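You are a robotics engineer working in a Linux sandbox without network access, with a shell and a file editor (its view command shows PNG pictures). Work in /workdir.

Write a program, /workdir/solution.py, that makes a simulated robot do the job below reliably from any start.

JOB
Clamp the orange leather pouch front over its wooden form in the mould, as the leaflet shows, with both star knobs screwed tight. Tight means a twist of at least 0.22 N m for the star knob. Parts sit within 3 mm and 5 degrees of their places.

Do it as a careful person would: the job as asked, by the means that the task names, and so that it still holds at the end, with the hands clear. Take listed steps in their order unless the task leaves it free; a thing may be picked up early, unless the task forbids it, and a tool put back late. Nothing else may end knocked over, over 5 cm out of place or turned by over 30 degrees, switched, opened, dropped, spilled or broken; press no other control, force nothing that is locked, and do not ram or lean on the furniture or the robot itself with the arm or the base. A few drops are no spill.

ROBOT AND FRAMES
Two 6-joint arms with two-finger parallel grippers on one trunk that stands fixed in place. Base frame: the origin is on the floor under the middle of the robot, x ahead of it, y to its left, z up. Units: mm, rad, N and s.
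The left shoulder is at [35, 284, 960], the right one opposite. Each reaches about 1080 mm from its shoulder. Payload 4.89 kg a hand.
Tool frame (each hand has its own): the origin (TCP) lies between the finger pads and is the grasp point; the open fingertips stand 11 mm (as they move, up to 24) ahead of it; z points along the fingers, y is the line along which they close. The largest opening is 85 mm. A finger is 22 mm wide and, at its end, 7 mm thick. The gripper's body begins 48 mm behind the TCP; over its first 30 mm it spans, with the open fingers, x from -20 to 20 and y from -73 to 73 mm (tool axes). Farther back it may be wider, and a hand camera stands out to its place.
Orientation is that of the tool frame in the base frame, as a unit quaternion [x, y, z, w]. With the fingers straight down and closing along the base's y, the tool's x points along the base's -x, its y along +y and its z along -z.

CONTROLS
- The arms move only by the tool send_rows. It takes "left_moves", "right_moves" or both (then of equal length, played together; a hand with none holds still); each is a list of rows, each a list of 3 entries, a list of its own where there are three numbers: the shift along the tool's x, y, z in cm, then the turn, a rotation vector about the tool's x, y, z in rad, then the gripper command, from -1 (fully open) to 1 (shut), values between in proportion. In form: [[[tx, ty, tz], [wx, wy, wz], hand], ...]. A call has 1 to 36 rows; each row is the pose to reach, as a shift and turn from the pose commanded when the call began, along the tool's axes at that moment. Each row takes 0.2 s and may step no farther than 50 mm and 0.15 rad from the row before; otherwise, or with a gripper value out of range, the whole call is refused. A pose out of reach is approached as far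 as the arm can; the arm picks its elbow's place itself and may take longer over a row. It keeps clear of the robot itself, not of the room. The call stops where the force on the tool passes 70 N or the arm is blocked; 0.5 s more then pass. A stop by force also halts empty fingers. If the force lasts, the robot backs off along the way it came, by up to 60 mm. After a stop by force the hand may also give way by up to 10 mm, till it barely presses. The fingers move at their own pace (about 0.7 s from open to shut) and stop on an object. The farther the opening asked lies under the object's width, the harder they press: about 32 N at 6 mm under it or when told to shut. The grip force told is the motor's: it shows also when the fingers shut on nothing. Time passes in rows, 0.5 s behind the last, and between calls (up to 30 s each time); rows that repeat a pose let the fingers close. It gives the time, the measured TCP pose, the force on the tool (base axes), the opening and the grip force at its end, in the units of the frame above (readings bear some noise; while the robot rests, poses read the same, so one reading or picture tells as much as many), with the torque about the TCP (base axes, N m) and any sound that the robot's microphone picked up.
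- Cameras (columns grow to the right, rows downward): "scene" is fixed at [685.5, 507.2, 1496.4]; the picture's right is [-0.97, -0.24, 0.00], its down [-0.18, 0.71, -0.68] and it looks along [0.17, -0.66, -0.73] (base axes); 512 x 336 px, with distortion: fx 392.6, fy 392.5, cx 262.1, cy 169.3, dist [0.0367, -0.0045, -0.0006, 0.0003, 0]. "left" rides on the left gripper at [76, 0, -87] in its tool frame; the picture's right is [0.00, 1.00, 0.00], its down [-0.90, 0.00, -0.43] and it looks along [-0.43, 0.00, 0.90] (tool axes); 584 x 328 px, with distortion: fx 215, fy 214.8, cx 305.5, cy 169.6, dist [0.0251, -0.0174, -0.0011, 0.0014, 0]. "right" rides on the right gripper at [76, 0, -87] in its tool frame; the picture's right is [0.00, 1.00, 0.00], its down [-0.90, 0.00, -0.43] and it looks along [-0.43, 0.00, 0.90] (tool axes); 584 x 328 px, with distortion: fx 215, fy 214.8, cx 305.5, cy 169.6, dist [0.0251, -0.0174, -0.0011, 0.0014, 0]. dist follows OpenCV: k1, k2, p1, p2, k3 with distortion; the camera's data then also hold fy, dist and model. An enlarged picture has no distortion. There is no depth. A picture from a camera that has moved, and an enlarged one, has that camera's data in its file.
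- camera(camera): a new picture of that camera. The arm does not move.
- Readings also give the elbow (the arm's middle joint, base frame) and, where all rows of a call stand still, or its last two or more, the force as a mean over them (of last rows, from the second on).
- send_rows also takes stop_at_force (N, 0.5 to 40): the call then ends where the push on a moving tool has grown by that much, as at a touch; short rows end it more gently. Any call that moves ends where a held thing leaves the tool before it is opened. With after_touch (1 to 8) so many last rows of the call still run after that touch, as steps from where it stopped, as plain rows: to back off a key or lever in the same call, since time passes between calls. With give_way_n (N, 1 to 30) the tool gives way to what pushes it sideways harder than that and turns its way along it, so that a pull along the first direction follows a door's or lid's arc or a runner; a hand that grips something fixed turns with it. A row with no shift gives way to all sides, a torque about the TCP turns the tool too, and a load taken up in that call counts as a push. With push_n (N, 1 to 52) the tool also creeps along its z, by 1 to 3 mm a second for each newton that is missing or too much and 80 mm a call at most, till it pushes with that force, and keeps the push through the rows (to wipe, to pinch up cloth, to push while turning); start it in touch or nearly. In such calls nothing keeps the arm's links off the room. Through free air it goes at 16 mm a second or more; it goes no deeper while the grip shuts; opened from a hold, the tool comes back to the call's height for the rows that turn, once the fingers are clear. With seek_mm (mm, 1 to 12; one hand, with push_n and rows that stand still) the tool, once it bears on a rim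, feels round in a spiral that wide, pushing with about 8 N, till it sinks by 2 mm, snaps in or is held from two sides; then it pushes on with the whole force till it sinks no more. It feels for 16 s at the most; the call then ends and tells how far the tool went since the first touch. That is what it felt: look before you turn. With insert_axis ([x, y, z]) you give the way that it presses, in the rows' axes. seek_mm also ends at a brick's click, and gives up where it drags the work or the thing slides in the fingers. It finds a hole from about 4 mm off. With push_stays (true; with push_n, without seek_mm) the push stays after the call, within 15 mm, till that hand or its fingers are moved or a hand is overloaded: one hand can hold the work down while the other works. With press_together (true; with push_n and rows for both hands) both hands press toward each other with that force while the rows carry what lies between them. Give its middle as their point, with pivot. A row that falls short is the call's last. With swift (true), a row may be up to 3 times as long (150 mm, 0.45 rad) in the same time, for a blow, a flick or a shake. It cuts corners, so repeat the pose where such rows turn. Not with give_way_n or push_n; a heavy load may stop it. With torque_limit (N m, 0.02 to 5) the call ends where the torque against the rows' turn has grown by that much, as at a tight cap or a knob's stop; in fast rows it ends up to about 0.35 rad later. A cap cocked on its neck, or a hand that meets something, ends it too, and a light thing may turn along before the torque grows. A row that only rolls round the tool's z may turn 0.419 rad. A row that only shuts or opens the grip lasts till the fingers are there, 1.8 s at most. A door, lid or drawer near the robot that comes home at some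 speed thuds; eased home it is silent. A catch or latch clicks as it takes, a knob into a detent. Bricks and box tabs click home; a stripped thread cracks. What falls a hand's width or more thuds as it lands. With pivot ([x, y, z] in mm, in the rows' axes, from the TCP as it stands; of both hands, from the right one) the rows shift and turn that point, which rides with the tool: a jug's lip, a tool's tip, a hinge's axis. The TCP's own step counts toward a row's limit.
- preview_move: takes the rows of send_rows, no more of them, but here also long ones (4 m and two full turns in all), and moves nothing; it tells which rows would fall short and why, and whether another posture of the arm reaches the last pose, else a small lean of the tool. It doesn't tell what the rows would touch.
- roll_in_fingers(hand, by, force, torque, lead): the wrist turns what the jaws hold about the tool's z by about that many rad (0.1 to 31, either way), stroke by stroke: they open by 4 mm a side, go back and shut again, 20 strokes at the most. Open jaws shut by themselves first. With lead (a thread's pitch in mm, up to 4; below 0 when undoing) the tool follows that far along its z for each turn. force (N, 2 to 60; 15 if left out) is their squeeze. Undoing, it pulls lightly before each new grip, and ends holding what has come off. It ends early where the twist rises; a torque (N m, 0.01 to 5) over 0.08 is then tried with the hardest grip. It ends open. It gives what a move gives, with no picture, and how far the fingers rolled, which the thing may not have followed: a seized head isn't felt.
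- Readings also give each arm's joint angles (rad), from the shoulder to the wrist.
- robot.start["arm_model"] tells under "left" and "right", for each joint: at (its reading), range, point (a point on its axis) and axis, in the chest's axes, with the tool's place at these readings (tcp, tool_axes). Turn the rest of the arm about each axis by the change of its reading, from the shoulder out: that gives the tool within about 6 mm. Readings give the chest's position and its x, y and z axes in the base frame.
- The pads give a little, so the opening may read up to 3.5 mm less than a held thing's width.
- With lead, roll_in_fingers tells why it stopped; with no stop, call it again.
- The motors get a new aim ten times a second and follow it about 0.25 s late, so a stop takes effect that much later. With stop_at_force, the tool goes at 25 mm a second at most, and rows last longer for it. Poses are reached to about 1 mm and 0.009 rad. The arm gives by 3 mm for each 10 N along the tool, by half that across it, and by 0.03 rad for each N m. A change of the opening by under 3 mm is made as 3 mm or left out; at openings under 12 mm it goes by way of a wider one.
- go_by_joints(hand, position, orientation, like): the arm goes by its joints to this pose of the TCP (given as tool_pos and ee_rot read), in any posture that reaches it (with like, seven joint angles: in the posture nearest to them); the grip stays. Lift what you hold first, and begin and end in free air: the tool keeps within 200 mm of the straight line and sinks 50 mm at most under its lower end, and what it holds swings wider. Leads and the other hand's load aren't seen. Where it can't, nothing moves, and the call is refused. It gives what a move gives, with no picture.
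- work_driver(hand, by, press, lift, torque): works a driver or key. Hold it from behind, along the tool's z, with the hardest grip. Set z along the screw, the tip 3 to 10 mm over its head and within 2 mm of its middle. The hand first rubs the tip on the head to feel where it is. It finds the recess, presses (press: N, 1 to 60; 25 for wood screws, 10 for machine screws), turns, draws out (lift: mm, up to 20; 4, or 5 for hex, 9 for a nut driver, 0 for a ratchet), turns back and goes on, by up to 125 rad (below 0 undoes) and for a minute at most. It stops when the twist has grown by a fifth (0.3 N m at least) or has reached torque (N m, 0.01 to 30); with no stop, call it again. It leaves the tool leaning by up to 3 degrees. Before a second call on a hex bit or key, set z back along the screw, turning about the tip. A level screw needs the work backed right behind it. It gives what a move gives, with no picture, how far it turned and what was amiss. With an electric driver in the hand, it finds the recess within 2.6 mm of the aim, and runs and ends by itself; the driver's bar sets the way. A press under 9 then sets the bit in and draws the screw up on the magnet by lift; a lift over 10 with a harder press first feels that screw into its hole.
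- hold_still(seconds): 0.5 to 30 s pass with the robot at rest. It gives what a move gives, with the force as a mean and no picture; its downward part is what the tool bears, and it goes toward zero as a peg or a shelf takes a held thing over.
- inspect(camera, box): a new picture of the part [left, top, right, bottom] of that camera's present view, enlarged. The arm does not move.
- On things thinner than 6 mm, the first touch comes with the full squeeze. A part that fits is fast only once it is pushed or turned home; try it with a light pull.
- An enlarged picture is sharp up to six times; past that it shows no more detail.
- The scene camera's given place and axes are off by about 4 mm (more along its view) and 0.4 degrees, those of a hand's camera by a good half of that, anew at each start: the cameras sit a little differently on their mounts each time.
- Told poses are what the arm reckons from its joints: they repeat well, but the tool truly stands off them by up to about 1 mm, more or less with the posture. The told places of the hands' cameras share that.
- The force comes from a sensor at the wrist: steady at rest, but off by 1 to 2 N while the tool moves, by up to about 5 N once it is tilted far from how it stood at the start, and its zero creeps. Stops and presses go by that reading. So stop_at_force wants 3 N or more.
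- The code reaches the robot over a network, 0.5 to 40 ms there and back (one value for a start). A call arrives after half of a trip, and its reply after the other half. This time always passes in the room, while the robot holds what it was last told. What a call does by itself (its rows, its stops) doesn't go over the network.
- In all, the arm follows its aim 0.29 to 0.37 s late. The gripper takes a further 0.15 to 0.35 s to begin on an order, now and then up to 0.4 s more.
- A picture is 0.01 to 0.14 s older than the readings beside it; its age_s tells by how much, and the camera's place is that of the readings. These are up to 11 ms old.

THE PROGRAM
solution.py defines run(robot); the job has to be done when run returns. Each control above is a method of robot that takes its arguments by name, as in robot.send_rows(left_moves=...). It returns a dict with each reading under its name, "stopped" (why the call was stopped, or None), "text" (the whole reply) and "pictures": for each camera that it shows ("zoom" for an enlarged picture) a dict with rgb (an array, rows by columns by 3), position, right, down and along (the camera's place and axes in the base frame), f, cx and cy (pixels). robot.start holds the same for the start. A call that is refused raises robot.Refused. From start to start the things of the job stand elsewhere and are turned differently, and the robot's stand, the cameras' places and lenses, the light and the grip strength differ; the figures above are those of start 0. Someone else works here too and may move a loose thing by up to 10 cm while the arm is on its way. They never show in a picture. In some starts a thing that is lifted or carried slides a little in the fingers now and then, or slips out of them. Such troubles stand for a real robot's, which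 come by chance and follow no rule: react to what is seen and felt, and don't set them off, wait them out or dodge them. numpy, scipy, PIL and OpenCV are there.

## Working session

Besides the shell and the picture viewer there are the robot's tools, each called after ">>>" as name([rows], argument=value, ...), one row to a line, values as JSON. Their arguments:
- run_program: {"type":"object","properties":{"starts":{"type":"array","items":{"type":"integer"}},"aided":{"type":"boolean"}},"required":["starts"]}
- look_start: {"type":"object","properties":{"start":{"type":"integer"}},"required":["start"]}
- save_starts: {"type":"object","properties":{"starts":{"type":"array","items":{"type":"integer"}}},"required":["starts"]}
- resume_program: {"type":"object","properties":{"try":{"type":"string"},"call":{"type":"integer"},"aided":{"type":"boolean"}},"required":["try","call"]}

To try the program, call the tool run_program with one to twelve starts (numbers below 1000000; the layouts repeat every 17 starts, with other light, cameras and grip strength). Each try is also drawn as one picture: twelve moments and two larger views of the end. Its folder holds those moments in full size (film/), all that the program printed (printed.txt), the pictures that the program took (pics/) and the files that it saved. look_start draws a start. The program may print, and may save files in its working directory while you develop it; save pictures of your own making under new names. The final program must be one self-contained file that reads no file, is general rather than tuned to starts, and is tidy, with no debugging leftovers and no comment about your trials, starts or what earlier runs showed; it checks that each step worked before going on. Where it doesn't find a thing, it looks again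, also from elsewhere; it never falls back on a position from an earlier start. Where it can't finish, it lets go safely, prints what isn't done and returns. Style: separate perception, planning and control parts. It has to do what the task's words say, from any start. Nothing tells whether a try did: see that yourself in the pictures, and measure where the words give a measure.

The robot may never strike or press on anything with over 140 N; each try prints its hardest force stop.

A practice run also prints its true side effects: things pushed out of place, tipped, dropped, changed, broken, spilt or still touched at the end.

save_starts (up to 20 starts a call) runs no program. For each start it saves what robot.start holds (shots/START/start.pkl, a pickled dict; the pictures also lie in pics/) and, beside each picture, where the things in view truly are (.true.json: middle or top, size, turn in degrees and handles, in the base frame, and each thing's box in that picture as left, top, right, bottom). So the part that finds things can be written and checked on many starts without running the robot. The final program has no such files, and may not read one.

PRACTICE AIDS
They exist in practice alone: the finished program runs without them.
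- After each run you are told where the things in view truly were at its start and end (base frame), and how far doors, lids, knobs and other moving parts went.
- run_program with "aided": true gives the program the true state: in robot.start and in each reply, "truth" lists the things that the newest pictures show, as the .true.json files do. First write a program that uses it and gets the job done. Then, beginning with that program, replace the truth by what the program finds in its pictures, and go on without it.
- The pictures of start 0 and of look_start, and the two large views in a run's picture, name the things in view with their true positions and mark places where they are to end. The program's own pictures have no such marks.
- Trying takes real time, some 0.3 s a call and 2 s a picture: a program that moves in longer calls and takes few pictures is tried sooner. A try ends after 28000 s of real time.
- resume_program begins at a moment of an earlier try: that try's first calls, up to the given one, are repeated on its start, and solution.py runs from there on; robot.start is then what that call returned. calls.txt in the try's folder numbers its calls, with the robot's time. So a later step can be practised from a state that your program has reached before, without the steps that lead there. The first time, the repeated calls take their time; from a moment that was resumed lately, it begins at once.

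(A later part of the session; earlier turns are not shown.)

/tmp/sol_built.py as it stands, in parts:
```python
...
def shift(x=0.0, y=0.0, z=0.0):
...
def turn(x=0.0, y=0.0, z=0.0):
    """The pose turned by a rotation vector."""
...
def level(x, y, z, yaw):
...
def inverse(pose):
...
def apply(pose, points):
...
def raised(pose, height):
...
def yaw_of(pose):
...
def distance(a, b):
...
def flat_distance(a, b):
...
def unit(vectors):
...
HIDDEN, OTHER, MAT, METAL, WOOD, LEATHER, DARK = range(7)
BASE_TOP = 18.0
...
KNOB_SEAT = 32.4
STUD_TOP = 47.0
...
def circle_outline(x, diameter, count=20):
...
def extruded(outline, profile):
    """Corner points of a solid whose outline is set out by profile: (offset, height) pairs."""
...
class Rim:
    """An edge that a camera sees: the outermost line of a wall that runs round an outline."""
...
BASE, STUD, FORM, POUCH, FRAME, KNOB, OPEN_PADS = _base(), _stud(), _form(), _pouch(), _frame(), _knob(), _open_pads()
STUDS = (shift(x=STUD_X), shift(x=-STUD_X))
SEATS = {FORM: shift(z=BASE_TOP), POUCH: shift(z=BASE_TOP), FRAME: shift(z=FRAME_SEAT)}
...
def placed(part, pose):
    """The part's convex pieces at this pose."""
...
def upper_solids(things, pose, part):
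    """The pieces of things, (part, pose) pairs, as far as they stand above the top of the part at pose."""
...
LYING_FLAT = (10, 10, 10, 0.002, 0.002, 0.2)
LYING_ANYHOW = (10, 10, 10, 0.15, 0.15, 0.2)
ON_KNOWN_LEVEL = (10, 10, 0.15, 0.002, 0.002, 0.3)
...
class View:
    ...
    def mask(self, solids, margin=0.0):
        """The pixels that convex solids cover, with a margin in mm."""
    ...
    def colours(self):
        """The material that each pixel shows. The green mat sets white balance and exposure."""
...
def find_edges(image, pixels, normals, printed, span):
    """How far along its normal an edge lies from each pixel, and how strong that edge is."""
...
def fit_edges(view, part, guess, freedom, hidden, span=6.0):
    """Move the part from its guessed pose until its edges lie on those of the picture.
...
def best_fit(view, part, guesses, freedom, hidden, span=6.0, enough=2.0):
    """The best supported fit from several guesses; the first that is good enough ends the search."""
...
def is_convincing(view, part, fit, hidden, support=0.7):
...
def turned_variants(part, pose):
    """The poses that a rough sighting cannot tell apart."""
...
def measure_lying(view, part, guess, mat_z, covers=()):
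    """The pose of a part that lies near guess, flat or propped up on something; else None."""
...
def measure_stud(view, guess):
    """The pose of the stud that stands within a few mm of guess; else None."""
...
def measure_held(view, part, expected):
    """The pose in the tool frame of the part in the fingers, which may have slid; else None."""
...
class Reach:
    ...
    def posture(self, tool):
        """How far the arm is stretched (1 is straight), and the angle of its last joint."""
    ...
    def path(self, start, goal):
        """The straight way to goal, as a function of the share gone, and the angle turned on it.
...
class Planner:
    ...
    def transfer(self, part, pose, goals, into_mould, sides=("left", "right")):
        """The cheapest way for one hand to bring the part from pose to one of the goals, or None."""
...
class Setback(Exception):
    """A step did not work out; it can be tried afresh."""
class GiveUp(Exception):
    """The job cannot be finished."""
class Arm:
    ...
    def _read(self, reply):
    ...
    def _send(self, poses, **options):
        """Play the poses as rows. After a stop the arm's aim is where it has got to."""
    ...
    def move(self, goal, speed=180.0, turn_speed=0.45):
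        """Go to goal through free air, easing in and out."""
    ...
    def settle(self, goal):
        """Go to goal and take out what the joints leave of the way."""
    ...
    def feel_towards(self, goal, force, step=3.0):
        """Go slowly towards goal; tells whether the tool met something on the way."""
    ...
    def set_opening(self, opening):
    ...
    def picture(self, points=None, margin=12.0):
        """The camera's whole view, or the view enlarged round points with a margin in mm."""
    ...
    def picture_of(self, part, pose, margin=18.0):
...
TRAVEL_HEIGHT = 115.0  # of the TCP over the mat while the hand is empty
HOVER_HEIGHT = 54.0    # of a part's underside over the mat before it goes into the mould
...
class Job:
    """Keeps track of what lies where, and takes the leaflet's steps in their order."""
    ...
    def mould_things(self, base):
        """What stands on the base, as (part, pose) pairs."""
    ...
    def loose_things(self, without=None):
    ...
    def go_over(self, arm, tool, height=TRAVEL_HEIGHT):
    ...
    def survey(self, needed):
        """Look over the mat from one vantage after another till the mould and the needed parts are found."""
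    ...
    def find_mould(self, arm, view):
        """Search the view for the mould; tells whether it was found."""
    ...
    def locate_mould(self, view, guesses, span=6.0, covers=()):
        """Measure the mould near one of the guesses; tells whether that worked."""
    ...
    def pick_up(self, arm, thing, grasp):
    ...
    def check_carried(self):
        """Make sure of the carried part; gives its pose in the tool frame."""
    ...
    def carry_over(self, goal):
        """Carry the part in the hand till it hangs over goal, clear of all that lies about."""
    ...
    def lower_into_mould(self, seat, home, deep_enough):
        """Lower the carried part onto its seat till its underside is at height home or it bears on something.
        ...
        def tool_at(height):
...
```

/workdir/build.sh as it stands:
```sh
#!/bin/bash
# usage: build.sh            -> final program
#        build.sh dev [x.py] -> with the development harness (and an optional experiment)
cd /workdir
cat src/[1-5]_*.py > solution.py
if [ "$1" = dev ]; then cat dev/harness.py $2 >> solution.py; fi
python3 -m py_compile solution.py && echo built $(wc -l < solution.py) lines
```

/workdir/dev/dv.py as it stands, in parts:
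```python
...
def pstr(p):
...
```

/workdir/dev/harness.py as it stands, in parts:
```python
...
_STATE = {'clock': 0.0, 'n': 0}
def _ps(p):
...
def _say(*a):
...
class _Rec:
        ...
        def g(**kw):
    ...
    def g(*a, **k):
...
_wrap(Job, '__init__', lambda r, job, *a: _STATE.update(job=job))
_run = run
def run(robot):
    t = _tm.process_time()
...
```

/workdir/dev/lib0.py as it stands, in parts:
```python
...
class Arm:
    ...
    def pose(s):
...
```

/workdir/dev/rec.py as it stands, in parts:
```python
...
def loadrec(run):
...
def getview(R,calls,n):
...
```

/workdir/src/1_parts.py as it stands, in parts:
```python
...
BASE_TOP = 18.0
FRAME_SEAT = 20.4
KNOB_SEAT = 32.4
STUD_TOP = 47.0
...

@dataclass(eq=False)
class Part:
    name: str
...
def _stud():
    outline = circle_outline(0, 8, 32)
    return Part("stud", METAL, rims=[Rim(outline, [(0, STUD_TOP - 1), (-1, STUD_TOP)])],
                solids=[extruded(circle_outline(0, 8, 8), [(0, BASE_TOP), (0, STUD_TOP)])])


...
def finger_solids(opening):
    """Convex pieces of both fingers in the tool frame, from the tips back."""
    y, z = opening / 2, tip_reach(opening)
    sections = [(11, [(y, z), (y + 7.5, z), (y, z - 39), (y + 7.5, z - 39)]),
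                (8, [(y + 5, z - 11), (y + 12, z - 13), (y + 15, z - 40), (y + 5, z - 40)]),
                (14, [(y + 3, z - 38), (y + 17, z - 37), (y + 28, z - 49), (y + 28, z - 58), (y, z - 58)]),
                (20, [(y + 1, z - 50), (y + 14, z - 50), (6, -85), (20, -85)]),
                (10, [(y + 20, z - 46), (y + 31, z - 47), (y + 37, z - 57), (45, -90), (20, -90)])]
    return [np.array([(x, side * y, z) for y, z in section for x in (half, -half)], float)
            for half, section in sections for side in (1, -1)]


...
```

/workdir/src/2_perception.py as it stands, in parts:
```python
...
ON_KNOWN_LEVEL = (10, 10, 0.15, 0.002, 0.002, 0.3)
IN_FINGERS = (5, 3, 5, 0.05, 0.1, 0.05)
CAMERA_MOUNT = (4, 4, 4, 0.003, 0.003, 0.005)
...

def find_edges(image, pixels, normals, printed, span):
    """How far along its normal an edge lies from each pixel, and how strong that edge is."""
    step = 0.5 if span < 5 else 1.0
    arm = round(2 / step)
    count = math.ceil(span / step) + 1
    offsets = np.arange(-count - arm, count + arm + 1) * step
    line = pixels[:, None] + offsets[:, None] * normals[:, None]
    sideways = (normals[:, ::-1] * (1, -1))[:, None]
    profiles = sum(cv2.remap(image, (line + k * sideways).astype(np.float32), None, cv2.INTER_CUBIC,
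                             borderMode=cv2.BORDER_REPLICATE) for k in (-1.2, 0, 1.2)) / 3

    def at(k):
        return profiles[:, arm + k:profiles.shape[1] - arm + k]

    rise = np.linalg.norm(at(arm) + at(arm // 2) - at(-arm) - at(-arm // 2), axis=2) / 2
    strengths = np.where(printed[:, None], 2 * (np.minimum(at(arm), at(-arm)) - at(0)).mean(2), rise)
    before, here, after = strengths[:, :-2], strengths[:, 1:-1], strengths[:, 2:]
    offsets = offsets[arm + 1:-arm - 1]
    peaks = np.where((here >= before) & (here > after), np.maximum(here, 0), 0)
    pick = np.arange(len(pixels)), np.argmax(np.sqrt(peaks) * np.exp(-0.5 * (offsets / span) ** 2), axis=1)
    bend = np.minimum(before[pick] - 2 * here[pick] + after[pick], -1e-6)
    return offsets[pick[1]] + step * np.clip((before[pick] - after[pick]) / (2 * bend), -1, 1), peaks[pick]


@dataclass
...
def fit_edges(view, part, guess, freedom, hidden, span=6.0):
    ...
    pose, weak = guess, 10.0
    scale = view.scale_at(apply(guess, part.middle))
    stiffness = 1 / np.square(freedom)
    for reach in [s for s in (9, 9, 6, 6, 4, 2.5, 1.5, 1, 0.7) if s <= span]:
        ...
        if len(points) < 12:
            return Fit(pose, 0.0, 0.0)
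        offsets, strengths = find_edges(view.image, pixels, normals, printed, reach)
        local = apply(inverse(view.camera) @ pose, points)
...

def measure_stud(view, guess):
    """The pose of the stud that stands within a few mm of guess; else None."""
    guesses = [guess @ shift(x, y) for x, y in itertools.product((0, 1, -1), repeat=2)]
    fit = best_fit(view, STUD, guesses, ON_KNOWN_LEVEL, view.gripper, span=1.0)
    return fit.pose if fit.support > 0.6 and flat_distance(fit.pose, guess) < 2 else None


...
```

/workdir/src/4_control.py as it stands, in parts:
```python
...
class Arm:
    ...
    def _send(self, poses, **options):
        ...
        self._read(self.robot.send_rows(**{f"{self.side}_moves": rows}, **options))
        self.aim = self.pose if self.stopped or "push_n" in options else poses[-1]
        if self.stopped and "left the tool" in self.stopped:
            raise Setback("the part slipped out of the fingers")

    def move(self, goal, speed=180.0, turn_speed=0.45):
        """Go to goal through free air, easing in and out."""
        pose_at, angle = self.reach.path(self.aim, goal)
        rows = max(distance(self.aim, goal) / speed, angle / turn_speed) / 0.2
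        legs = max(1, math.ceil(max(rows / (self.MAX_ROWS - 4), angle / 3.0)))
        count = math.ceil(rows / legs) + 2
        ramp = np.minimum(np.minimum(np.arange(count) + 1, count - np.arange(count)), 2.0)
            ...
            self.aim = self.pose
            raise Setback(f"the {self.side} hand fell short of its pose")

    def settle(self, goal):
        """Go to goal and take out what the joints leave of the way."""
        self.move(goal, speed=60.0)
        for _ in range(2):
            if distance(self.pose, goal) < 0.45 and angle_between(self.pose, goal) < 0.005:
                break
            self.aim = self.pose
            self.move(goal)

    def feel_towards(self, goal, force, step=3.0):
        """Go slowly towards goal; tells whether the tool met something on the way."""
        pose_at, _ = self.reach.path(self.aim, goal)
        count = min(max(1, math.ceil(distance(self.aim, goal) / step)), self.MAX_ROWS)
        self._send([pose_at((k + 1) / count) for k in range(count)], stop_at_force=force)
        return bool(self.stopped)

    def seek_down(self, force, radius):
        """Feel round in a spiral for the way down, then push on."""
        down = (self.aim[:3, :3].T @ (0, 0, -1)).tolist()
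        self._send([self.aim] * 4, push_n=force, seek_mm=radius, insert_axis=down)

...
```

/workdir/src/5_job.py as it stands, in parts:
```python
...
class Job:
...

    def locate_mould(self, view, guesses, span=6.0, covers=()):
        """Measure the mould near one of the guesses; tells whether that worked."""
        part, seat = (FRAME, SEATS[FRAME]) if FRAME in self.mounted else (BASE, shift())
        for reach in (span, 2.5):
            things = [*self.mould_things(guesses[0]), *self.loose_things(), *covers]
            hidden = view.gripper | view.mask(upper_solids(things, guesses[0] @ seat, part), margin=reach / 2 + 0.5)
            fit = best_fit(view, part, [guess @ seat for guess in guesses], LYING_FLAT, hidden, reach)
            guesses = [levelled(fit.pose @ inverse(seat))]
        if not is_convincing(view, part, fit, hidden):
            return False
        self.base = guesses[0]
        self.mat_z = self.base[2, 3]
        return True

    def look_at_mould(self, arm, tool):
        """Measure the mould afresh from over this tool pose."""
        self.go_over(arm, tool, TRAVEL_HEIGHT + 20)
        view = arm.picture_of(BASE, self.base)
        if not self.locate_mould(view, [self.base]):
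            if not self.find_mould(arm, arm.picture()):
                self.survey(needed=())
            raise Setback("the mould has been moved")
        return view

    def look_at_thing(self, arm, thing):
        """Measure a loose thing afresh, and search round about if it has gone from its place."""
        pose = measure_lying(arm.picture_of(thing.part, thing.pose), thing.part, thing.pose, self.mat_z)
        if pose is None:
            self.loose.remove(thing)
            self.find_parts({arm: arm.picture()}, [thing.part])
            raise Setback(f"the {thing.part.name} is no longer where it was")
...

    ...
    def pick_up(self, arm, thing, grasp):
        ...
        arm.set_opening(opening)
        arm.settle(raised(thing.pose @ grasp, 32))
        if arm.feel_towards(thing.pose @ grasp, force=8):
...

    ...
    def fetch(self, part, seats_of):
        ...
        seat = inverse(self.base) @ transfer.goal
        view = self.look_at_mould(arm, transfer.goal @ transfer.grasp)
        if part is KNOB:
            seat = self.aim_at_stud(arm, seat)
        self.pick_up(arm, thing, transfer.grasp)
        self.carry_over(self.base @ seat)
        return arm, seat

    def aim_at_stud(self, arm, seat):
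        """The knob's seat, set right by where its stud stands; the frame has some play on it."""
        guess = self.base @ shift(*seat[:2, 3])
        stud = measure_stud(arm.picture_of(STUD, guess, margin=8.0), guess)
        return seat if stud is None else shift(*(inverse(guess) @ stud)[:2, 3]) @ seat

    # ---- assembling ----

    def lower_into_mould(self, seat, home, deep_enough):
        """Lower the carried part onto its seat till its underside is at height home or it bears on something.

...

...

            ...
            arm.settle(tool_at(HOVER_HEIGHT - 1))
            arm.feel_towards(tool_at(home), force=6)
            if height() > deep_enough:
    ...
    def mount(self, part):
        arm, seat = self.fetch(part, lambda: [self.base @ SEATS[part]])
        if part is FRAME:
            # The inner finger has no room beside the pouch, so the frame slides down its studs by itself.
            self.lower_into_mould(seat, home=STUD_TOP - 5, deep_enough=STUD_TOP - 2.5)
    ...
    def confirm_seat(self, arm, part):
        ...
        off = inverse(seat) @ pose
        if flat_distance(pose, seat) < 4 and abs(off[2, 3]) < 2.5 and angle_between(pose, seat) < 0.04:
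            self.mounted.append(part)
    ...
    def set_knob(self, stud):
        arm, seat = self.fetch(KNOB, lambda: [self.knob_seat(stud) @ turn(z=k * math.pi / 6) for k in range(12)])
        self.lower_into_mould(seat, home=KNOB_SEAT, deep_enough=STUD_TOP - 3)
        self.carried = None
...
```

View /tmp/o.png

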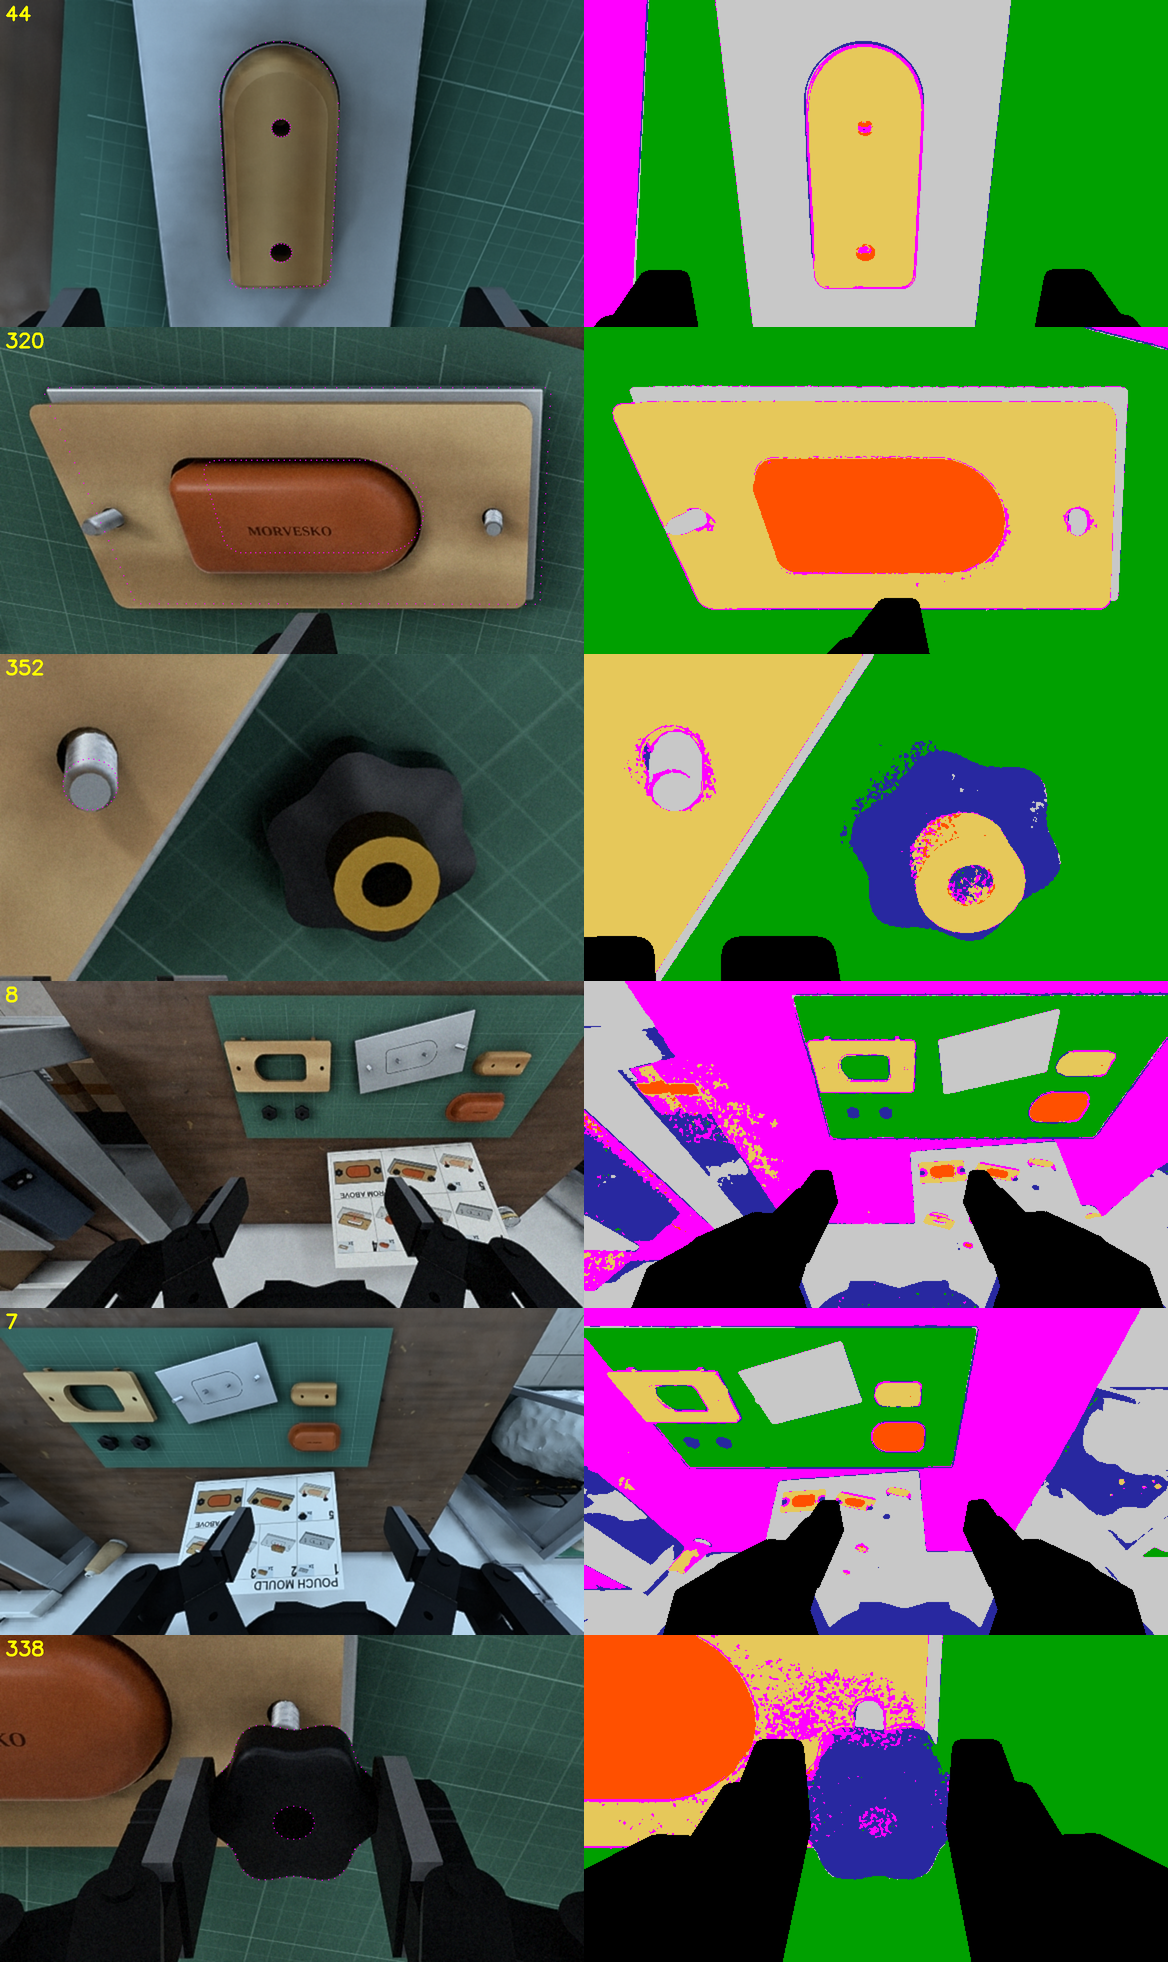

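```bash
cd /workdir; python3 - <<'E'
def sub(p,a,b,c=1):
    s=open(p).read(); assert a in s,(p,a); open(p,'w').write(s.replace(a,b) if c==0 else s.replace(a,b,c))
P1,P2,P3,P4,P5=[f'/workdir/src/{n}.py' for n in('1_parts','2_perception','3_planning','4_control','5_job')]
sub(P2,'''def find_edges(image, pixels, normals, printed, span):
    """How far along its normal an edge lies from each pixel, and how strong that edge is."""
''','''def find_edges(view, colour, pixels, normals, printed, span):
    """How far along its normal an edge lies from each pixel, and how strong that edge is.

    Edges that have the given colour on one of their sides are preferred.
    """
''')
sub(P2,'''    profiles = sum(cv2.remap(image, (line''','''    profiles = sum(cv2.remap(view.image, (line''')
sub(P2,'''    offsets = offsets[arm + 1:-arm - 1]
    peaks = np.where((here >= before) & (here > after), np.maximum(here, 0), 0)
    pick = np.arange(len(pixels)), np.argmax(np.sqrt(peaks) * np.exp(-0.5 * (offsets / span) ** 2), axis=1)
''','''    offsets = offsets[arm + 1:-arm - 1]
    own = cv2.remap(view.colours, line.astype(np.float32), None, cv2.INTER_NEAREST) == colour
    preference = np.where(own[:, 1:-2 * arm - 1] | own[:, 2 * arm + 1:-1], 1.0, 0.35)
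    peaks = np.where((here >= before) & (here > after), np.maximum(here, 0), 0)
    scores = np.sqrt(peaks) * preference * np.exp(-0.5 * (offsets / span) ** 2)
    pick = np.arange(len(pixels)), scores.argmax(1)
''')
sub(P2,'find_edges(view.image, pixels','find_edges(view, part.colour, pixels',0)
sub(P1,'''@dataclass(eq=False)
class Part:''','''class Post:
    """The outline of an upright round rod with a chamfered top."""

    printed = False

    def __init__(self, radius, bottom, top):
        self.radius, self.heights = radius, np.linspace(bottom, top - 1, 10)
        self.top = Rim(circle_outline(0, 2 * radius, 40), [(0, top - 1), (-1, top)])

    def seen_from(self, eye):
        towards = unit(eye[:2])
        points, tangents = self.top.seen_from(eye)
        far = self.top.normals @ towards < 0
        sides = [(*(sign * self.radius * towards[::-1] * (1, -1)), z) for sign in (1, -1) for z in self.heights]
        return np.vstack([points[far], sides]), np.vstack([tangents[far], np.tile((0, 0, 1), (len(sides), 1))])


@dataclass(eq=False)
class Part:''')
sub(P1,'''    outline = circle_outline(0, 8, 32)
    return Part("stud", METAL, rims=[Rim(outline, [(0, STUD_TOP - 1), (-1, STUD_TOP)])],
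                solids=[extruded(circle_outline(0, 8, 8), [(0, BASE_TOP), (0, STUD_TOP)])])''','''    return Part("stud", METAL, rims=[Post(4, STUD_TOP - 9, STUD_TOP)],
                solids=[extruded(circle_outline(0, 8, 8), [(0, BASE_TOP), (0, STUD_TOP)])])''')
sub(P1,'''(45, -90), (20, -90)])]''','''(45, -90), (20, -90)]),
                (30, [(0, -56), (34, -56), (0, -80), (34, -80)])]''')
sub(P1,'"""Convex pieces of both fingers in','"""Convex pieces of both fingers and the palm in')
sub(P2,'''def measure_stud(view, guess):
    """The pose of the stud that stands within a few mm of guess; else None."""
    guesses = [guess @ shift(x, y) for x, y in itertools.product((0, 1, -1), repeat=2)]
    fit = best_fit(view, STUD, guesses, ON_KNOWN_LEVEL, view.gripper, span=1.0)
    return fit.pose if fit.support > 0.6 and flat_distance(fit.pose, guess) < 2 else None
''','''def measure_stud(view, guess, covers):
    """The pose of the stud that stands within a few mm of guess, in a mounted frame; else None."""
    hidden = view.gripper | view.mask(covers, margin=0.7)
    guesses = [guess @ shift(x, y) for x, y in itertools.product((0, 2.5, -2.5), repeat=2)]
    fit = best_fit(view, STUD, guesses, SLIDING, hidden, span=2.5, enough=0.97)
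    top = view.mask([apply(fit.pose, extruded(circle_outline(0, 6), [(0, STUD_TOP)]))])
    if fit.support > 0.75 and fit.in_view > 0.6 and top.any() and (view.colours[top] != WOOD).mean() > 0.7:
        return fit.pose
    return None
''')
sub(P2,'''IN_FINGERS =''','''SLIDING = (10, 10, 0.001, 1e-5, 1e-5, 1e-5)
IN_FINGERS =''')
# control
sub(P4,'''        self.aim = self.pose if self.stopped or "push_n" in options else poses[-1]
        if self.stopped and "left the tool" in self.stopped:
''','''        self.aim = self.pose if self.stopped or "push_n" in options else poses[-1]
        if self.stopped and "left the tool" in self.stopped:
''')
s=open(P4).read()
a=s.index("    def settle(self, goal):"); b=s.index("    def seek_down")
s=s[:a]+'''    def feel_towards(self, goal, force, step=3.0):
        """Go slowly towards goal; tells whether the tool met something on the way."""
        start, way = self.aim, goal[:3, 3] - self.aim[:3, 3]
        pose_at, _ = self.reach.path(start, goal)
        count = min(max(1, math.ceil(distance(start, goal) / step)), self.MAX_ROWS)
        self._send([pose_at((k + 1) / count) for k in range(count)], stop_at_force=force)
        if self.stopped and "on the row's line" in self.stopped:
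            self.aim = pose_at((self.pose[:3, 3] - start[:3, 3]) @ way / (way @ way))
        return bool(self.stopped)

'''+s[b:]
s=s.replace('''        pose_at, angle = self.reach.path(self.aim, goal)
        rows = max(distance(self.aim, goal) / speed, angle / turn_speed) / 0.2
''','''        pose_at, angle = self.reach.path(self.aim, goal)
        length = distance(self.aim, goal)
        rows = max(length / speed, angle / turn_speed) / 0.2
''')
s=s.replace('''            raise Setback(f"the {self.side} hand fell short of its pose")
''','''            raise Setback(f"the {self.side} hand fell short of its pose")
        if length > 50:
            # Rows count from the robot's own aim, which readings show only through the joints' scatter.
            self.aim = self.reach.path(goal, self.pose)[0](0.25)
''')
open(P4,'w').write(s)
E
cat > dev/t3.py <<'E'
from rec import *
R,calls=loadrec(sys.argv[1])
for tag,n,cam,tool,things in R['views']:
    if n>410: break
    v,th=getview(R,calls,n); part,guess=th[0]; old=th[1][1]
    if tag=='lying': r=measure_lying(v,part,guess,752.3)
    elif tag=='held':
        r=measure_held(v,part,inverse(tool)@guess); r=None if r is None else tool@r
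    elif tag=='stud': r=measure_stud(v,shift(z=752-guess[2,3])@guess,[])
    elif n>315:
        part=FRAME; g=shift(z=752-guess[2,3])@guess@SEATS[FRAME]
        things=[(STUD,g@shift(z=-20.4)@s) for s in STUDS]+[(POUCH,g@shift(z=-2.4))]
        hidden=v.gripper|v.mask(upper_solids(things,g,FRAME),margin=3)
        f=fit_edges(v,FRAME,g,LYING_ANYHOW,hidden,6); r=f.pose; print(f.support,f.in_view)
    else: continue
    if 60<n<250 and tag=='held': continue
    print(n,tag,part.name,pstr(old),'->',pstr(r))
E
cd dev; python3 t3.py 010_start6
```

```text
10 lying clamp frame (644.66 -278.70 762.86 yaw -90.07 tilt 0.00) -> (644.66 -278.70 762.86 yaw -90.07 tilt 0.00)
11 lying pouch front (746.89 191.03 753.30 yaw -90.05 tilt 0.00) -> (746.89 191.03 753.30 yaw -90.05 tilt 0.00)
12 lying form (641.61 191.17 753.61 yaw -90.02 tilt 0.00) -> (641.61 191.17 753.61 yaw -90.02 tilt 0.00)
13 lying star knob (750.23 -238.96 751.44 yaw 30.31 tilt 0.00) -> (750.23 -238.96 751.44 yaw 30.30 tilt 0.00)
14 lying star knob (750.12 -319.12 751.44 yaw -30.15 tilt 0.00) -> (750.12 -319.12 751.44 yaw -30.15 tilt 0.00)
19 lying form (640.66 189.95 753.65 yaw -90.12 tilt 0.00) -> (640.66 189.95 753.65 yaw -90.12 tilt 0.00)
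23 held form (640.77 190.31 752.82 yaw -90.06 tilt 0.23) -> (640.76 190.32 752.80 yaw -90.04 tilt 0.22)
26 held form (639.70 190.21 814.18 yaw -90.02 tilt 0.24) -> (639.70 190.21 814.18 yaw -90.02 tilt 0.24)
30 held form (626.91 -7.88 815.38 yaw 103.00 tilt 0.30) -> (626.91 -7.88 815.38 yaw 103.00 tilt 0.30)
34 held form (627.31 -7.97 806.66 yaw 103.02 tilt 0.38) -> (627.31 -7.97 806.66 yaw 103.02 tilt 0.37)
44 lying form (624.64 -6.13 774.45 yaw 102.90 tilt 3.37) -> (626.37 -8.12 770.62 yaw 102.98 tilt 0.00)
48 lying form (624.74 -6.30 773.38 yaw 103.00 tilt 3.24) -> (625.62 -7.08 771.96 yaw 103.02 tilt 0.00)
54 held form (625.94 -5.63 772.51 yaw 102.94 tilt 1.25) -> (626.29 -7.73 770.23 yaw 103.05 tilt 0.17)
57 held form (625.98 -7.51 815.28 yaw 102.99 tilt 0.09) -> (625.98 -7.51 815.28 yaw 102.99 tilt 0.09)
59 held form (626.83 -7.94 815.85 yaw 103.01 tilt 0.14) -> (626.83 -7.94 815.85 yaw 103.01 tilt 0.14)
71 lying form (625.05 -5.72 774.47 yaw 102.92 tilt 2.59) -> (626.42 -8.01 770.14 yaw 103.00 tilt 0.00)
75 lying form (624.92 -6.24 773.38 yaw 102.95 tilt 3.03) -> (626.60 -8.32 769.87 yaw 103.02 tilt 0.00)
95 lying form (625.05 -5.66 774.56 yaw 102.82 tilt 3.05) -> (626.47 -8.17 770.29 yaw 102.91 tilt 0.00)
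99 lying form (624.94 -6.26 773.79 yaw 102.88 tilt 3.23) -> (626.52 -8.53 770.21 yaw 102.97 tilt 0.00)
123 lying form (624.89 -6.18 774.64 yaw 102.93 tilt 2.78) -> (626.53 -8.38 770.12 yaw 103.12 tilt 0.00)
127 lying form (624.86 -6.73 773.22 yaw 103.05 tilt 3.13) -> (626.55 -8.58 769.97 yaw 103.11 tilt 0.00)
151 lying form (624.82 -6.13 774.01 yaw 102.62 tilt 3.25) -> (626.42 -8.45 770.10 yaw 102.61 tilt 0.00)
155 lying form (624.84 -6.60 773.27 yaw 102.74 tilt 3.28) -> (626.44 -8.50 770.24 yaw 102.58 tilt 0.00)
177 lying form (625.15 -5.88 774.61 yaw 102.81 tilt 2.98) -> (626.60 -8.32 770.18 yaw 102.96 tilt 0.00)
181 lying form (624.92 -6.25 773.43 yaw 102.90 tilt 3.36) -> (626.71 -8.52 769.74 yaw 102.95 tilt 0.00)
202 lying form (625.06 -6.21 774.65 yaw 102.80 tilt 3.02) -> (626.68 -8.53 770.21 yaw 102.91 tilt 0.00)
206 lying form (624.71 -6.54 773.55 yaw 102.90 tilt 3.29) -> (626.45 -8.48 770.19 yaw 102.89 tilt 0.00)
230 lying form (624.88 -6.18 774.40 yaw 103.04 tilt 2.77) -> (626.45 -8.30 770.21 yaw 103.15 tilt 0.00)
234 lying form (624.79 -6.43 773.15 yaw 103.14 tilt 3.09) -> (626.42 -8.30 770.11 yaw 103.21 tilt 0.00)
257 lying form (623.89 -7.47 772.47 yaw 102.10 tilt 0.00) -> (624.52 -8.52 770.56 yaw 101.86 tilt 0.00)
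261 lying pouch front (745.60 190.41 753.59 yaw -90.17 tilt 0.00) -> (745.60 190.41 753.59 yaw -90.17 tilt 0.00)
267 held pouch front (745.49 190.38 752.96 yaw -90.05 tilt 0.50) -> (745.52 190.37 752.92 yaw -90.07 tilt 0.35)
270 held pouch front (744.61 190.73 814.52 yaw -89.74 tilt 0.57) -> (744.76 190.73 814.54 yaw -90.04 tilt 0.67)
274 held pouch front (624.57 -7.53 816.09 yaw 102.26 tilt 0.52) -> (624.62 -7.57 816.72 yaw 102.32 tilt 1.78)
278 held pouch front (625.08 -8.14 806.47 yaw 102.27 tilt 0.40) -> (625.26 -8.08 806.22 yaw 102.68 tilt 0.33)
287 lying pouch front (625.03 -9.05 770.13 yaw 103.57 tilt 0.00) -> (625.03 -9.05 770.13 yaw 103.57 tilt 0.00)
293 lying clamp frame (645.86 -278.02 762.83 yaw -90.04 tilt 0.00) -> (645.86 -278.02 762.83 yaw -90.04 tilt 0.00)
299 held clamp frame (645.82 -278.15 762.82 yaw -90.04 tilt 0.26) -> (645.79 -278.14 762.74 yaw -90.05 tilt 0.32)
302 held clamp frame (646.02 -278.09 814.06 yaw -90.00 tilt 0.19) -> (646.01 -278.09 814.03 yaw -90.00 tilt 0.21)
305 held clamp frame (622.84 -6.23 816.29 yaw 103.03 tilt 0.07) -> (622.87 -6.24 816.23 yaw 103.01 tilt 0.02)
309 held clamp frame (622.78 -6.34 805.81 yaw 103.01 tilt 0.09) -> (622.81 -6.34 805.75 yaw 102.99 tilt 0.04)
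318 lying clamp frame (623.64 -7.75 774.30 yaw 102.90 tilt 0.00) -> (623.65 -7.74 774.31 yaw 102.89 tilt 0.00)
1.0 0.48788927335640137
320 mould clamp frame (621.82 -3.84 757.04 yaw 103.02 tilt 0.00) -> (623.04 -7.27 773.90 yaw 103.00 tilt 0.21)
321 stud stud None -> (602.95 79.20 752.00 yaw 103.02 tilt 0.00)
323 lying star knob (751.10 -318.35 751.47 yaw -29.81 tilt 0.00) -> (751.14 -318.38 751.47 yaw -29.99 tilt 0.00)
329 held star knob (750.62 -318.12 752.65 yaw -30.02 tilt 0.55) -> (750.61 -318.13 752.65 yaw -30.03 tilt 0.55)
332 held star knob (750.97 -317.64 821.56 yaw -30.11 tilt 1.23) -> (750.97 -317.66 821.55 yaw -30.14 tilt 1.23)
334 held star knob (602.54 82.11 819.09 yaw 12.77 tilt 0.21) -> (602.56 82.11 819.08 yaw 12.76 tilt 0.21)
338 held star knob (602.53 82.04 811.71 yaw 12.79 tilt 0.39) -> (602.55 82.03 811.70 yaw 12.78 tilt 0.42)
0.8698630136986302 0.5051903114186851
351 mould clamp frame (623.54 -7.62 753.48 yaw 103.03 tilt 0.00) -> (622.96 -6.54 774.81 yaw 102.87 tilt 0.91)
352 stud stud (602.68 78.39 753.48 yaw 103.03 tilt 0.00) -> (603.20 78.78 752.00 yaw 103.03 tilt 0.00)
354 lying star knob (751.17 -237.98 751.47 yaw 29.30 tilt 0.00) -> (751.17 -237.97 751.47 yaw 29.19 tilt 0.00)
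360 held star knob None -> None
1.0 0.4532871972318339
363 mould clamp frame (624.09 -7.66 753.35 yaw 103.36 tilt 0.00) -> (623.62 -6.58 774.32 yaw 103.14 tilt 0.73)
364 stud stud (602.71 78.30 753.35 yaw 103.36 tilt 0.00) -> (603.18 78.76 752.00 yaw 103.36 tilt 0.00)
366 lying star knob None -> None
368 lying star knob (688.01 -264.85 753.31 yaw -1.62 tilt 0.00) -> (688.01 -264.85 753.31 yaw -1.62 tilt 0.00)
0.9922480620155039 0.4463667820069204
370 mould clamp frame (623.55 -7.59 753.38 yaw 103.00 tilt 0.00) -> (623.15 -6.70 774.26 yaw 102.82 tilt 0.63)
371 stud stud (602.64 78.43 753.39 yaw 103.00 tilt 0.00) -> (603.13 78.87 752.00 yaw 103.00 tilt 0.00)
373 lying star knob (687.78 -264.86 753.32 yaw -1.60 tilt 0.00) -> (687.78 -264.86 753.32 yaw -1.62 tilt 0.00)
379 held star knob (687.82 -264.76 752.63 yaw -1.67 tilt 0.66) -> (687.83 -264.76 752.63 yaw -1.67 tilt 0.66)
382 held star knob (687.27 -264.81 825.75 yaw -1.53 tilt 0.46) -> (687.27 -264.81 825.75 yaw -1.52 tilt 0.47)
385 held star knob (602.02 78.22 828.23 yaw 43.01 tilt 0.16) -> (602.03 78.23 828.21 yaw 43.01 tilt 0.14)
388 held star knob (602.61 78.42 807.27 yaw 42.93 tilt 0.20) -> (602.65 78.44 807.24 yaw 42.94 tilt 0.20)
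0.9263157894736842 0.657439446366782
402 mould clamp frame (618.90 -1.87 771.41 yaw 104.08 tilt 0.00) -> (622.89 -7.21 778.43 yaw 103.88 tilt 3.79)
409 lying star knob None -> None
```

```bash
cd /workdir; cat > dev/ed.py <<'E'
P1,P2,P3,P4,P5=[f'/workdir/src/{n}.py' for n in('1_parts','2_perception','3_planning','4_control','5_job')]
H='/workdir/dev/harness.py'
def sub(p,a,b,c=1):
    s=open(p).read(); assert a in s,(p,a); open(p,'w').write(s.replace(a,b) if c==0 else s.replace(a,b,c))
def cut(p,a,b,new):
    s=open(p).read(); i=s.index(a); j=s.index(b,i) if b else len(s); open(p,'w').write(s[:i]+new+s[j:])
E
cd dev; python3 - <<'E'
from ed import *
cut(P5,"    def locate_mould(","    def look_at_thing",'''    def locate_mould(self, view, guesses, span=6.0, covers=()):
        """Measure the mould near one of the guesses; tells whether that worked.

        Once the frame hides the base, the mould is known by the frame.
        """
        framed = FRAME in self.mounted
        part, seat, freedom = (FRAME, SEATS[FRAME], LYING_ANYHOW) if framed else (BASE, shift(), LYING_FLAT)
        for reach in (span, 2.5):
            things = [*self.mould_things(guesses[0]), *self.loose_things(), *covers]
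            hidden = view.gripper | view.mask(upper_solids(things, guesses[0] @ seat, part), margin=reach / 2 + 0.5)
            fit = best_fit(view, part, [guess @ seat for guess in guesses], freedom, hidden, reach)
            guesses = [fit.pose @ inverse(seat)]
        x, y, z = guesses[0][:3, 3]
        if not is_convincing(view, part, fit, hidden) or (self.base is not None and abs(z - self.mat_z) > 8):
            return False
        if not framed:
            self.mat_z = z
        self.base = level(x, y, self.mat_z, yaw_of(fit.pose))
        return True

    def look_at_mould(self, arm, tool):
        """Measure the mould afresh from over this tool pose."""
        self.go_over(arm, tool, TRAVEL_HEIGHT + 20)
        view = arm.picture_of(BASE, self.base)
        if not self.locate_mould(view, [self.base]):
            if not self.find_mould(arm, arm.picture()):
                self.survey(needed=())
            raise Setback("the mould has been moved")

''')
sub(P5,"arm.settle(raised(thing.pose @ grasp, 32))","arm.move(raised(thing.pose @ grasp, 32), speed=80.0)")
cut(P5,"        view = self.look_at_mould(arm, transfer.goal","    # ---- assembling",'''        self.look_at_mould(arm, transfer.goal @ transfer.grasp)
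        self.pick_up(arm, thing, transfer.grasp)
        return arm, seat

    def aim_at_stud(self, seat):
        """The knob's seat, set right by where its stud stands; the frame has some play on the studs."""
        arm, _, held = self.carried
        aside = shift(*(-19 * (self.base @ seat @ inverse(held))[:3, 0]))
        self.carry_over(aside @ self.base @ seat)
        arm.move(aside @ raised(self.base @ seat, HOVER_HEIGHT + 2 - seat[2, 3]) @ inverse(held), speed=60.0)
        guess = self.base @ shift(*seat[:2, 3])
        stud = measure_stud(arm.picture_of(STUD, guess, margin=8.0), guess, placed(KNOB, arm.pose @ held))
        if stud is None:
            raise Setback("the stud is not where it should be")
        return shift(*(inverse(guess) @ stud)[:2, 3]) @ seat

''')
cut(P5,"        for _ in range(2):\n            held = self.check_carried()","            arm.feel_towards(tool_at(home)",'''        for _ in range(2):
            held = self.carried[2]
            arm.move(tool_at(HOVER_HEIGHT + 4), speed=60.0)
            held = self.check_carried()
            arm.move(tool_at(HOVER_HEIGHT - 2), speed=60.0)
''')
sub(P5,'''        if part is FRAME:
            # The inner''','''        self.carry_over(self.base @ seat)
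        if part is FRAME:
            # The inner''')
sub(P5,'''        self.lower_into_mould(seat, home=KNOB_SEAT''','''        self.lower_into_mould(self.aim_at_stud(seat), home=KNOB_SEAT''')
sub(P5,"abs(off[2, 3]) < 2.5","abs(off[2, 3]) < 3.0")
sub(P1,"FRAME_SEAT = 20.4\nKNOB_SEAT = 32.4","FRAME_SEAT = 21.0\nKNOB_SEAT = 33.0")
sub(H,"_run = run\n","MAX_SETBACKS = 6\n_run = run\n")
E
cat > exp_torque.py <<'E'
def _exp(job, arm, stud):
    rb = job.robot
    def look(tag):
        exp = inverse(arm.pose) @ level(*arm.pose[:2, 3], arm.pose[2, 3] - 35, 0)
        v = arm.picture_of(KNOB, arm.pose @ exp)
        f = best_fit(v, KNOB, turned_variants(KNOB, arm.pose @ exp), IN_FINGERS, v.gripper, span=4)
        _say(tag, 'KNOB', _ps(f.pose), 'support %.2f' % f.support, 'above mat %.2f' % (f.pose[2, 3] - job.mat_z), 'tcp', arm.pose[:3, 3])
    look('set')
    for k in range(2):
        arm._read(rb.roll_in_fingers(hand=arm.side, by=13.0, torque=0.1, lead=1.25)); arm.aim = arm.pose; arm.jaws = 1 - 2 * arm.opening / 85
        look('rolled')
    total = 0.0; top = 0
    while total < 30 and top < 1.6:
        arm.set_opening(50)
        roll = arm.reach.posture(arm.aim)[1] * arm.reach.roll_sign
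        n = int((roll + 2.7) / 0.4)
        if n > 0:
            arm._send([arm.aim @ turn(z=-0.4 * (k + 1)) for k in range(min(n, 7))])
            if n > 7: arm._send([arm.aim @ turn(z=-0.4 * (k + 1)) for k in range(n - 7)])
        arm.set_opening(0)
        look('gripped')
        while arm.reach.posture(arm.aim)[1] * arm.reach.roll_sign < 2.3 and top < 1.6:
            d = 0.4 if top < 0.08 else 0.15
            arm._send([arm.aim @ shift(z=d * 1.25 / math.tau * s) @ turn(z=d * s) for s in (.5, 1, 1)])
            total += d; top = max(top, abs(arm.torque[2]))
            _say('total %.2f' % total, 'T', arm.torque, 'F', arm.force, 'z', arm.pose[2, 3], 'yaw %.1f' % np.degrees(yaw_of(arm.pose)), 'gap', arm.opening)
            if top > 0.08: look('   ')
            if total > 30 or _STATE['n'] > 330: top = 9
        look('end of stroke')
    for k in range(6):
        arm._send([arm.aim @ turn(z=-0.1 * s) for s in (.5, 1, 1)])
        _say('undo', 'T', arm.torque, 'F', arm.force, 'yaw %.1f' % np.degrees(yaw_of(arm.pose)))
    look('undone')
    arm.set_opening(85)
    job.look_at_mould(arm, arm.aim)
    raise GiveUp('experiment')
Job.screw_down = _exp
E
cd ..; ./build.sh dev dev/exp_torque.py
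```

```text
built 1461 lines
```

>>> run_program(starts=[10])

```text
start 10: the program ran to its end; ended at 453 s after 352 calls; force stops 0; side effects: none; picture: runs/011_start10/film.png
truly, at the start (base frame, mm): mould base middle [641.0, -74.0, 775.0], turned -63.0 degrees; pouch form middle [647.0, 134.0, 764.0], turned -89.0 degrees; moulded pouch front middle [752.0, 135.0, 766.0], turned -89.0 degrees; clamp frame middle [657.0, -336.0, 768.0], turned -89.0 degrees; star knob middle [761.0, -295.0, 764.0], turned -89.0 degrees; star knob middle [772.0, -352.0, 764.0], turned -13.0 degrees; pouch mould board middle [689.0, -85.0, 751.0], turned -89.0 degrees
truly, at the end (base frame, mm): mould base middle [641.0, -74.0, 775.0], turned -64.0 degrees; pouch form middle [641.0, -73.0, 782.0], turned -63.0 degrees; moulded pouch front middle [640.0, -73.0, 785.0], turned -63.0 degrees; clamp frame middle [642.0, -74.0, 783.0], turned -64.0 degrees; star knob middle [762.0, -294.0, 764.0], turned -89.0 degrees; star knob middle [679.0, -153.0, 796.0], turned -67.0 degrees
tcp [ 678.7 -152.8  819.2]
[319  418.0] total 28.05 T [-0.01  0.05  0.12] F [-3.8 -3.2  1. ] z 819.2 yaw 101.8 gap 36.5
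[320  418.0]     KNOB (678.1 -152.9 784.6 yaw -7.2 tilt 0.9) support 0.99 above mat 32.03 tcp [ 678.6 -152.8  819.2]
[321  419.3] total 28.20 T [0.18 0.26 0.69] F [-2.2 -4.4  0.7] z 819.2 yaw 94.3 gap 36.0
[322  419.3]     KNOB (678.6 -152.9 784.3 yaw -6.4 tilt 1.8) support 0.95 above mat 31.70 tcp [ 678.6 -152.6  819.2]
[323  420.5] total 28.35 T [0.07 0.06 0.45] F [-5.8 -2.4  1.2] z 819.1 yaw 85.7 gap 36.8
[324  420.5]     KNOB (678.3 -152.8 784.6 yaw -6.9 tilt 1.3) support 1.00 above mat 32.02 tcp [ 678.9 -152.3  819.1]
[325  421.8] total 28.50 T [0.05 0.16 0.29] F [-4.8 -1.2  0.6] z 819.2 yaw 76.6 gap 36.8
[326  421.8]     KNOB (678.2 -153.1 784.5 yaw -7.7 tilt 0.9) support 1.00 above mat 31.99 tcp [ 679.  -152.3  819.2]
[327  423.0] total 28.65 T [0.18 0.13 0.14] F [-5.1 -1.2  0.7] z 819.3 yaw 67.9 gap 36.0
[328  423.0]     KNOB (678.3 -152.9 784.5 yaw -7.4 tilt 1.0) support 0.99 above mat 31.99 tcp [ 679.2 -151.9  819.3]
[329  424.3] total 28.80 T [0.17 0.19 0.53] F [-2.9 -1.3  1.5] z 819.3 yaw 59.7 gap 36.5
[330  424.3]     KNOB (678.5 -153.0 784.8 yaw -7.7 tilt 1.3) support 0.93 above mat 32.21 tcp [ 679.  -151.8  819.3]
[331  424.3] end of stroke KNOB (678.5 -152.9 784.8 yaw -7.6 tilt 1.3) support 0.91 above mat 32.21 tcp [ 679.  -151.8  819.3]
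[336  431.6] gripped KNOB (677.6 -153.0 784.8 yaw -7.6 tilt 0.9) support 1.00 above mat 32.27 tcp [ 679.7 -153.3  819.6]
[337  432.8] total 28.95 T [-0.04  0.08  0.46] F [-3.1 -3.6  1.7] z 819.8 yaw -33.7 gap 36.8
[338  432.8]     KNOB (677.7 -152.7 784.6 yaw -8.2 tilt 0.6) support 0.99 above mat 32.09 tcp [ 679.7 -153.3  819.8]
[339  432.8] end of stroke KNOB (677.8 -152.8 784.7 yaw -8.0 tilt 0.6) support 0.99 above mat 32.19 tcp [ 679.7 -153.3  819.8]
[340  434.1] undo T [ 0.16 -0.04 -0.15] F [-4.1 -4.5  2.1] yaw -29.2
[341  435.3] undo T [ 0.19 -0.06 -0.37] F [-4.7 -2.9  1.3] yaw -23.9
[342  436.5] undo T [ 0.14 -0.05 -0.59] F [-1.4 -3.4  1.3] yaw -18.3
[343  437.7] undo T [ 0.14 -0.13 -0.46] F [-0.4 -0.7  0.9] yaw -12.6
[344  438.9] undo T [ 0.11 -0.12 -0.3 ] F [ 2.4 -1.   1.1] yaw -6.6
[345  440.1] undo T [ 0.2  -0.13 -0.25] F [ 1.7 -2.   1. ] yaw -0.5
[346  440.1] undone KNOB (678.3 -152.9 784.8 yaw -6.1 tilt 0.3) support 0.96 above mat 32.23 tcp [ 680.7 -152.4  819.7]
[350  444.9]   mould True (639.9 -71.9 752.6 yaw -63.6 tilt 0.0)
Not finished: experiment.
[352  452.6] END cpu 9.0
```

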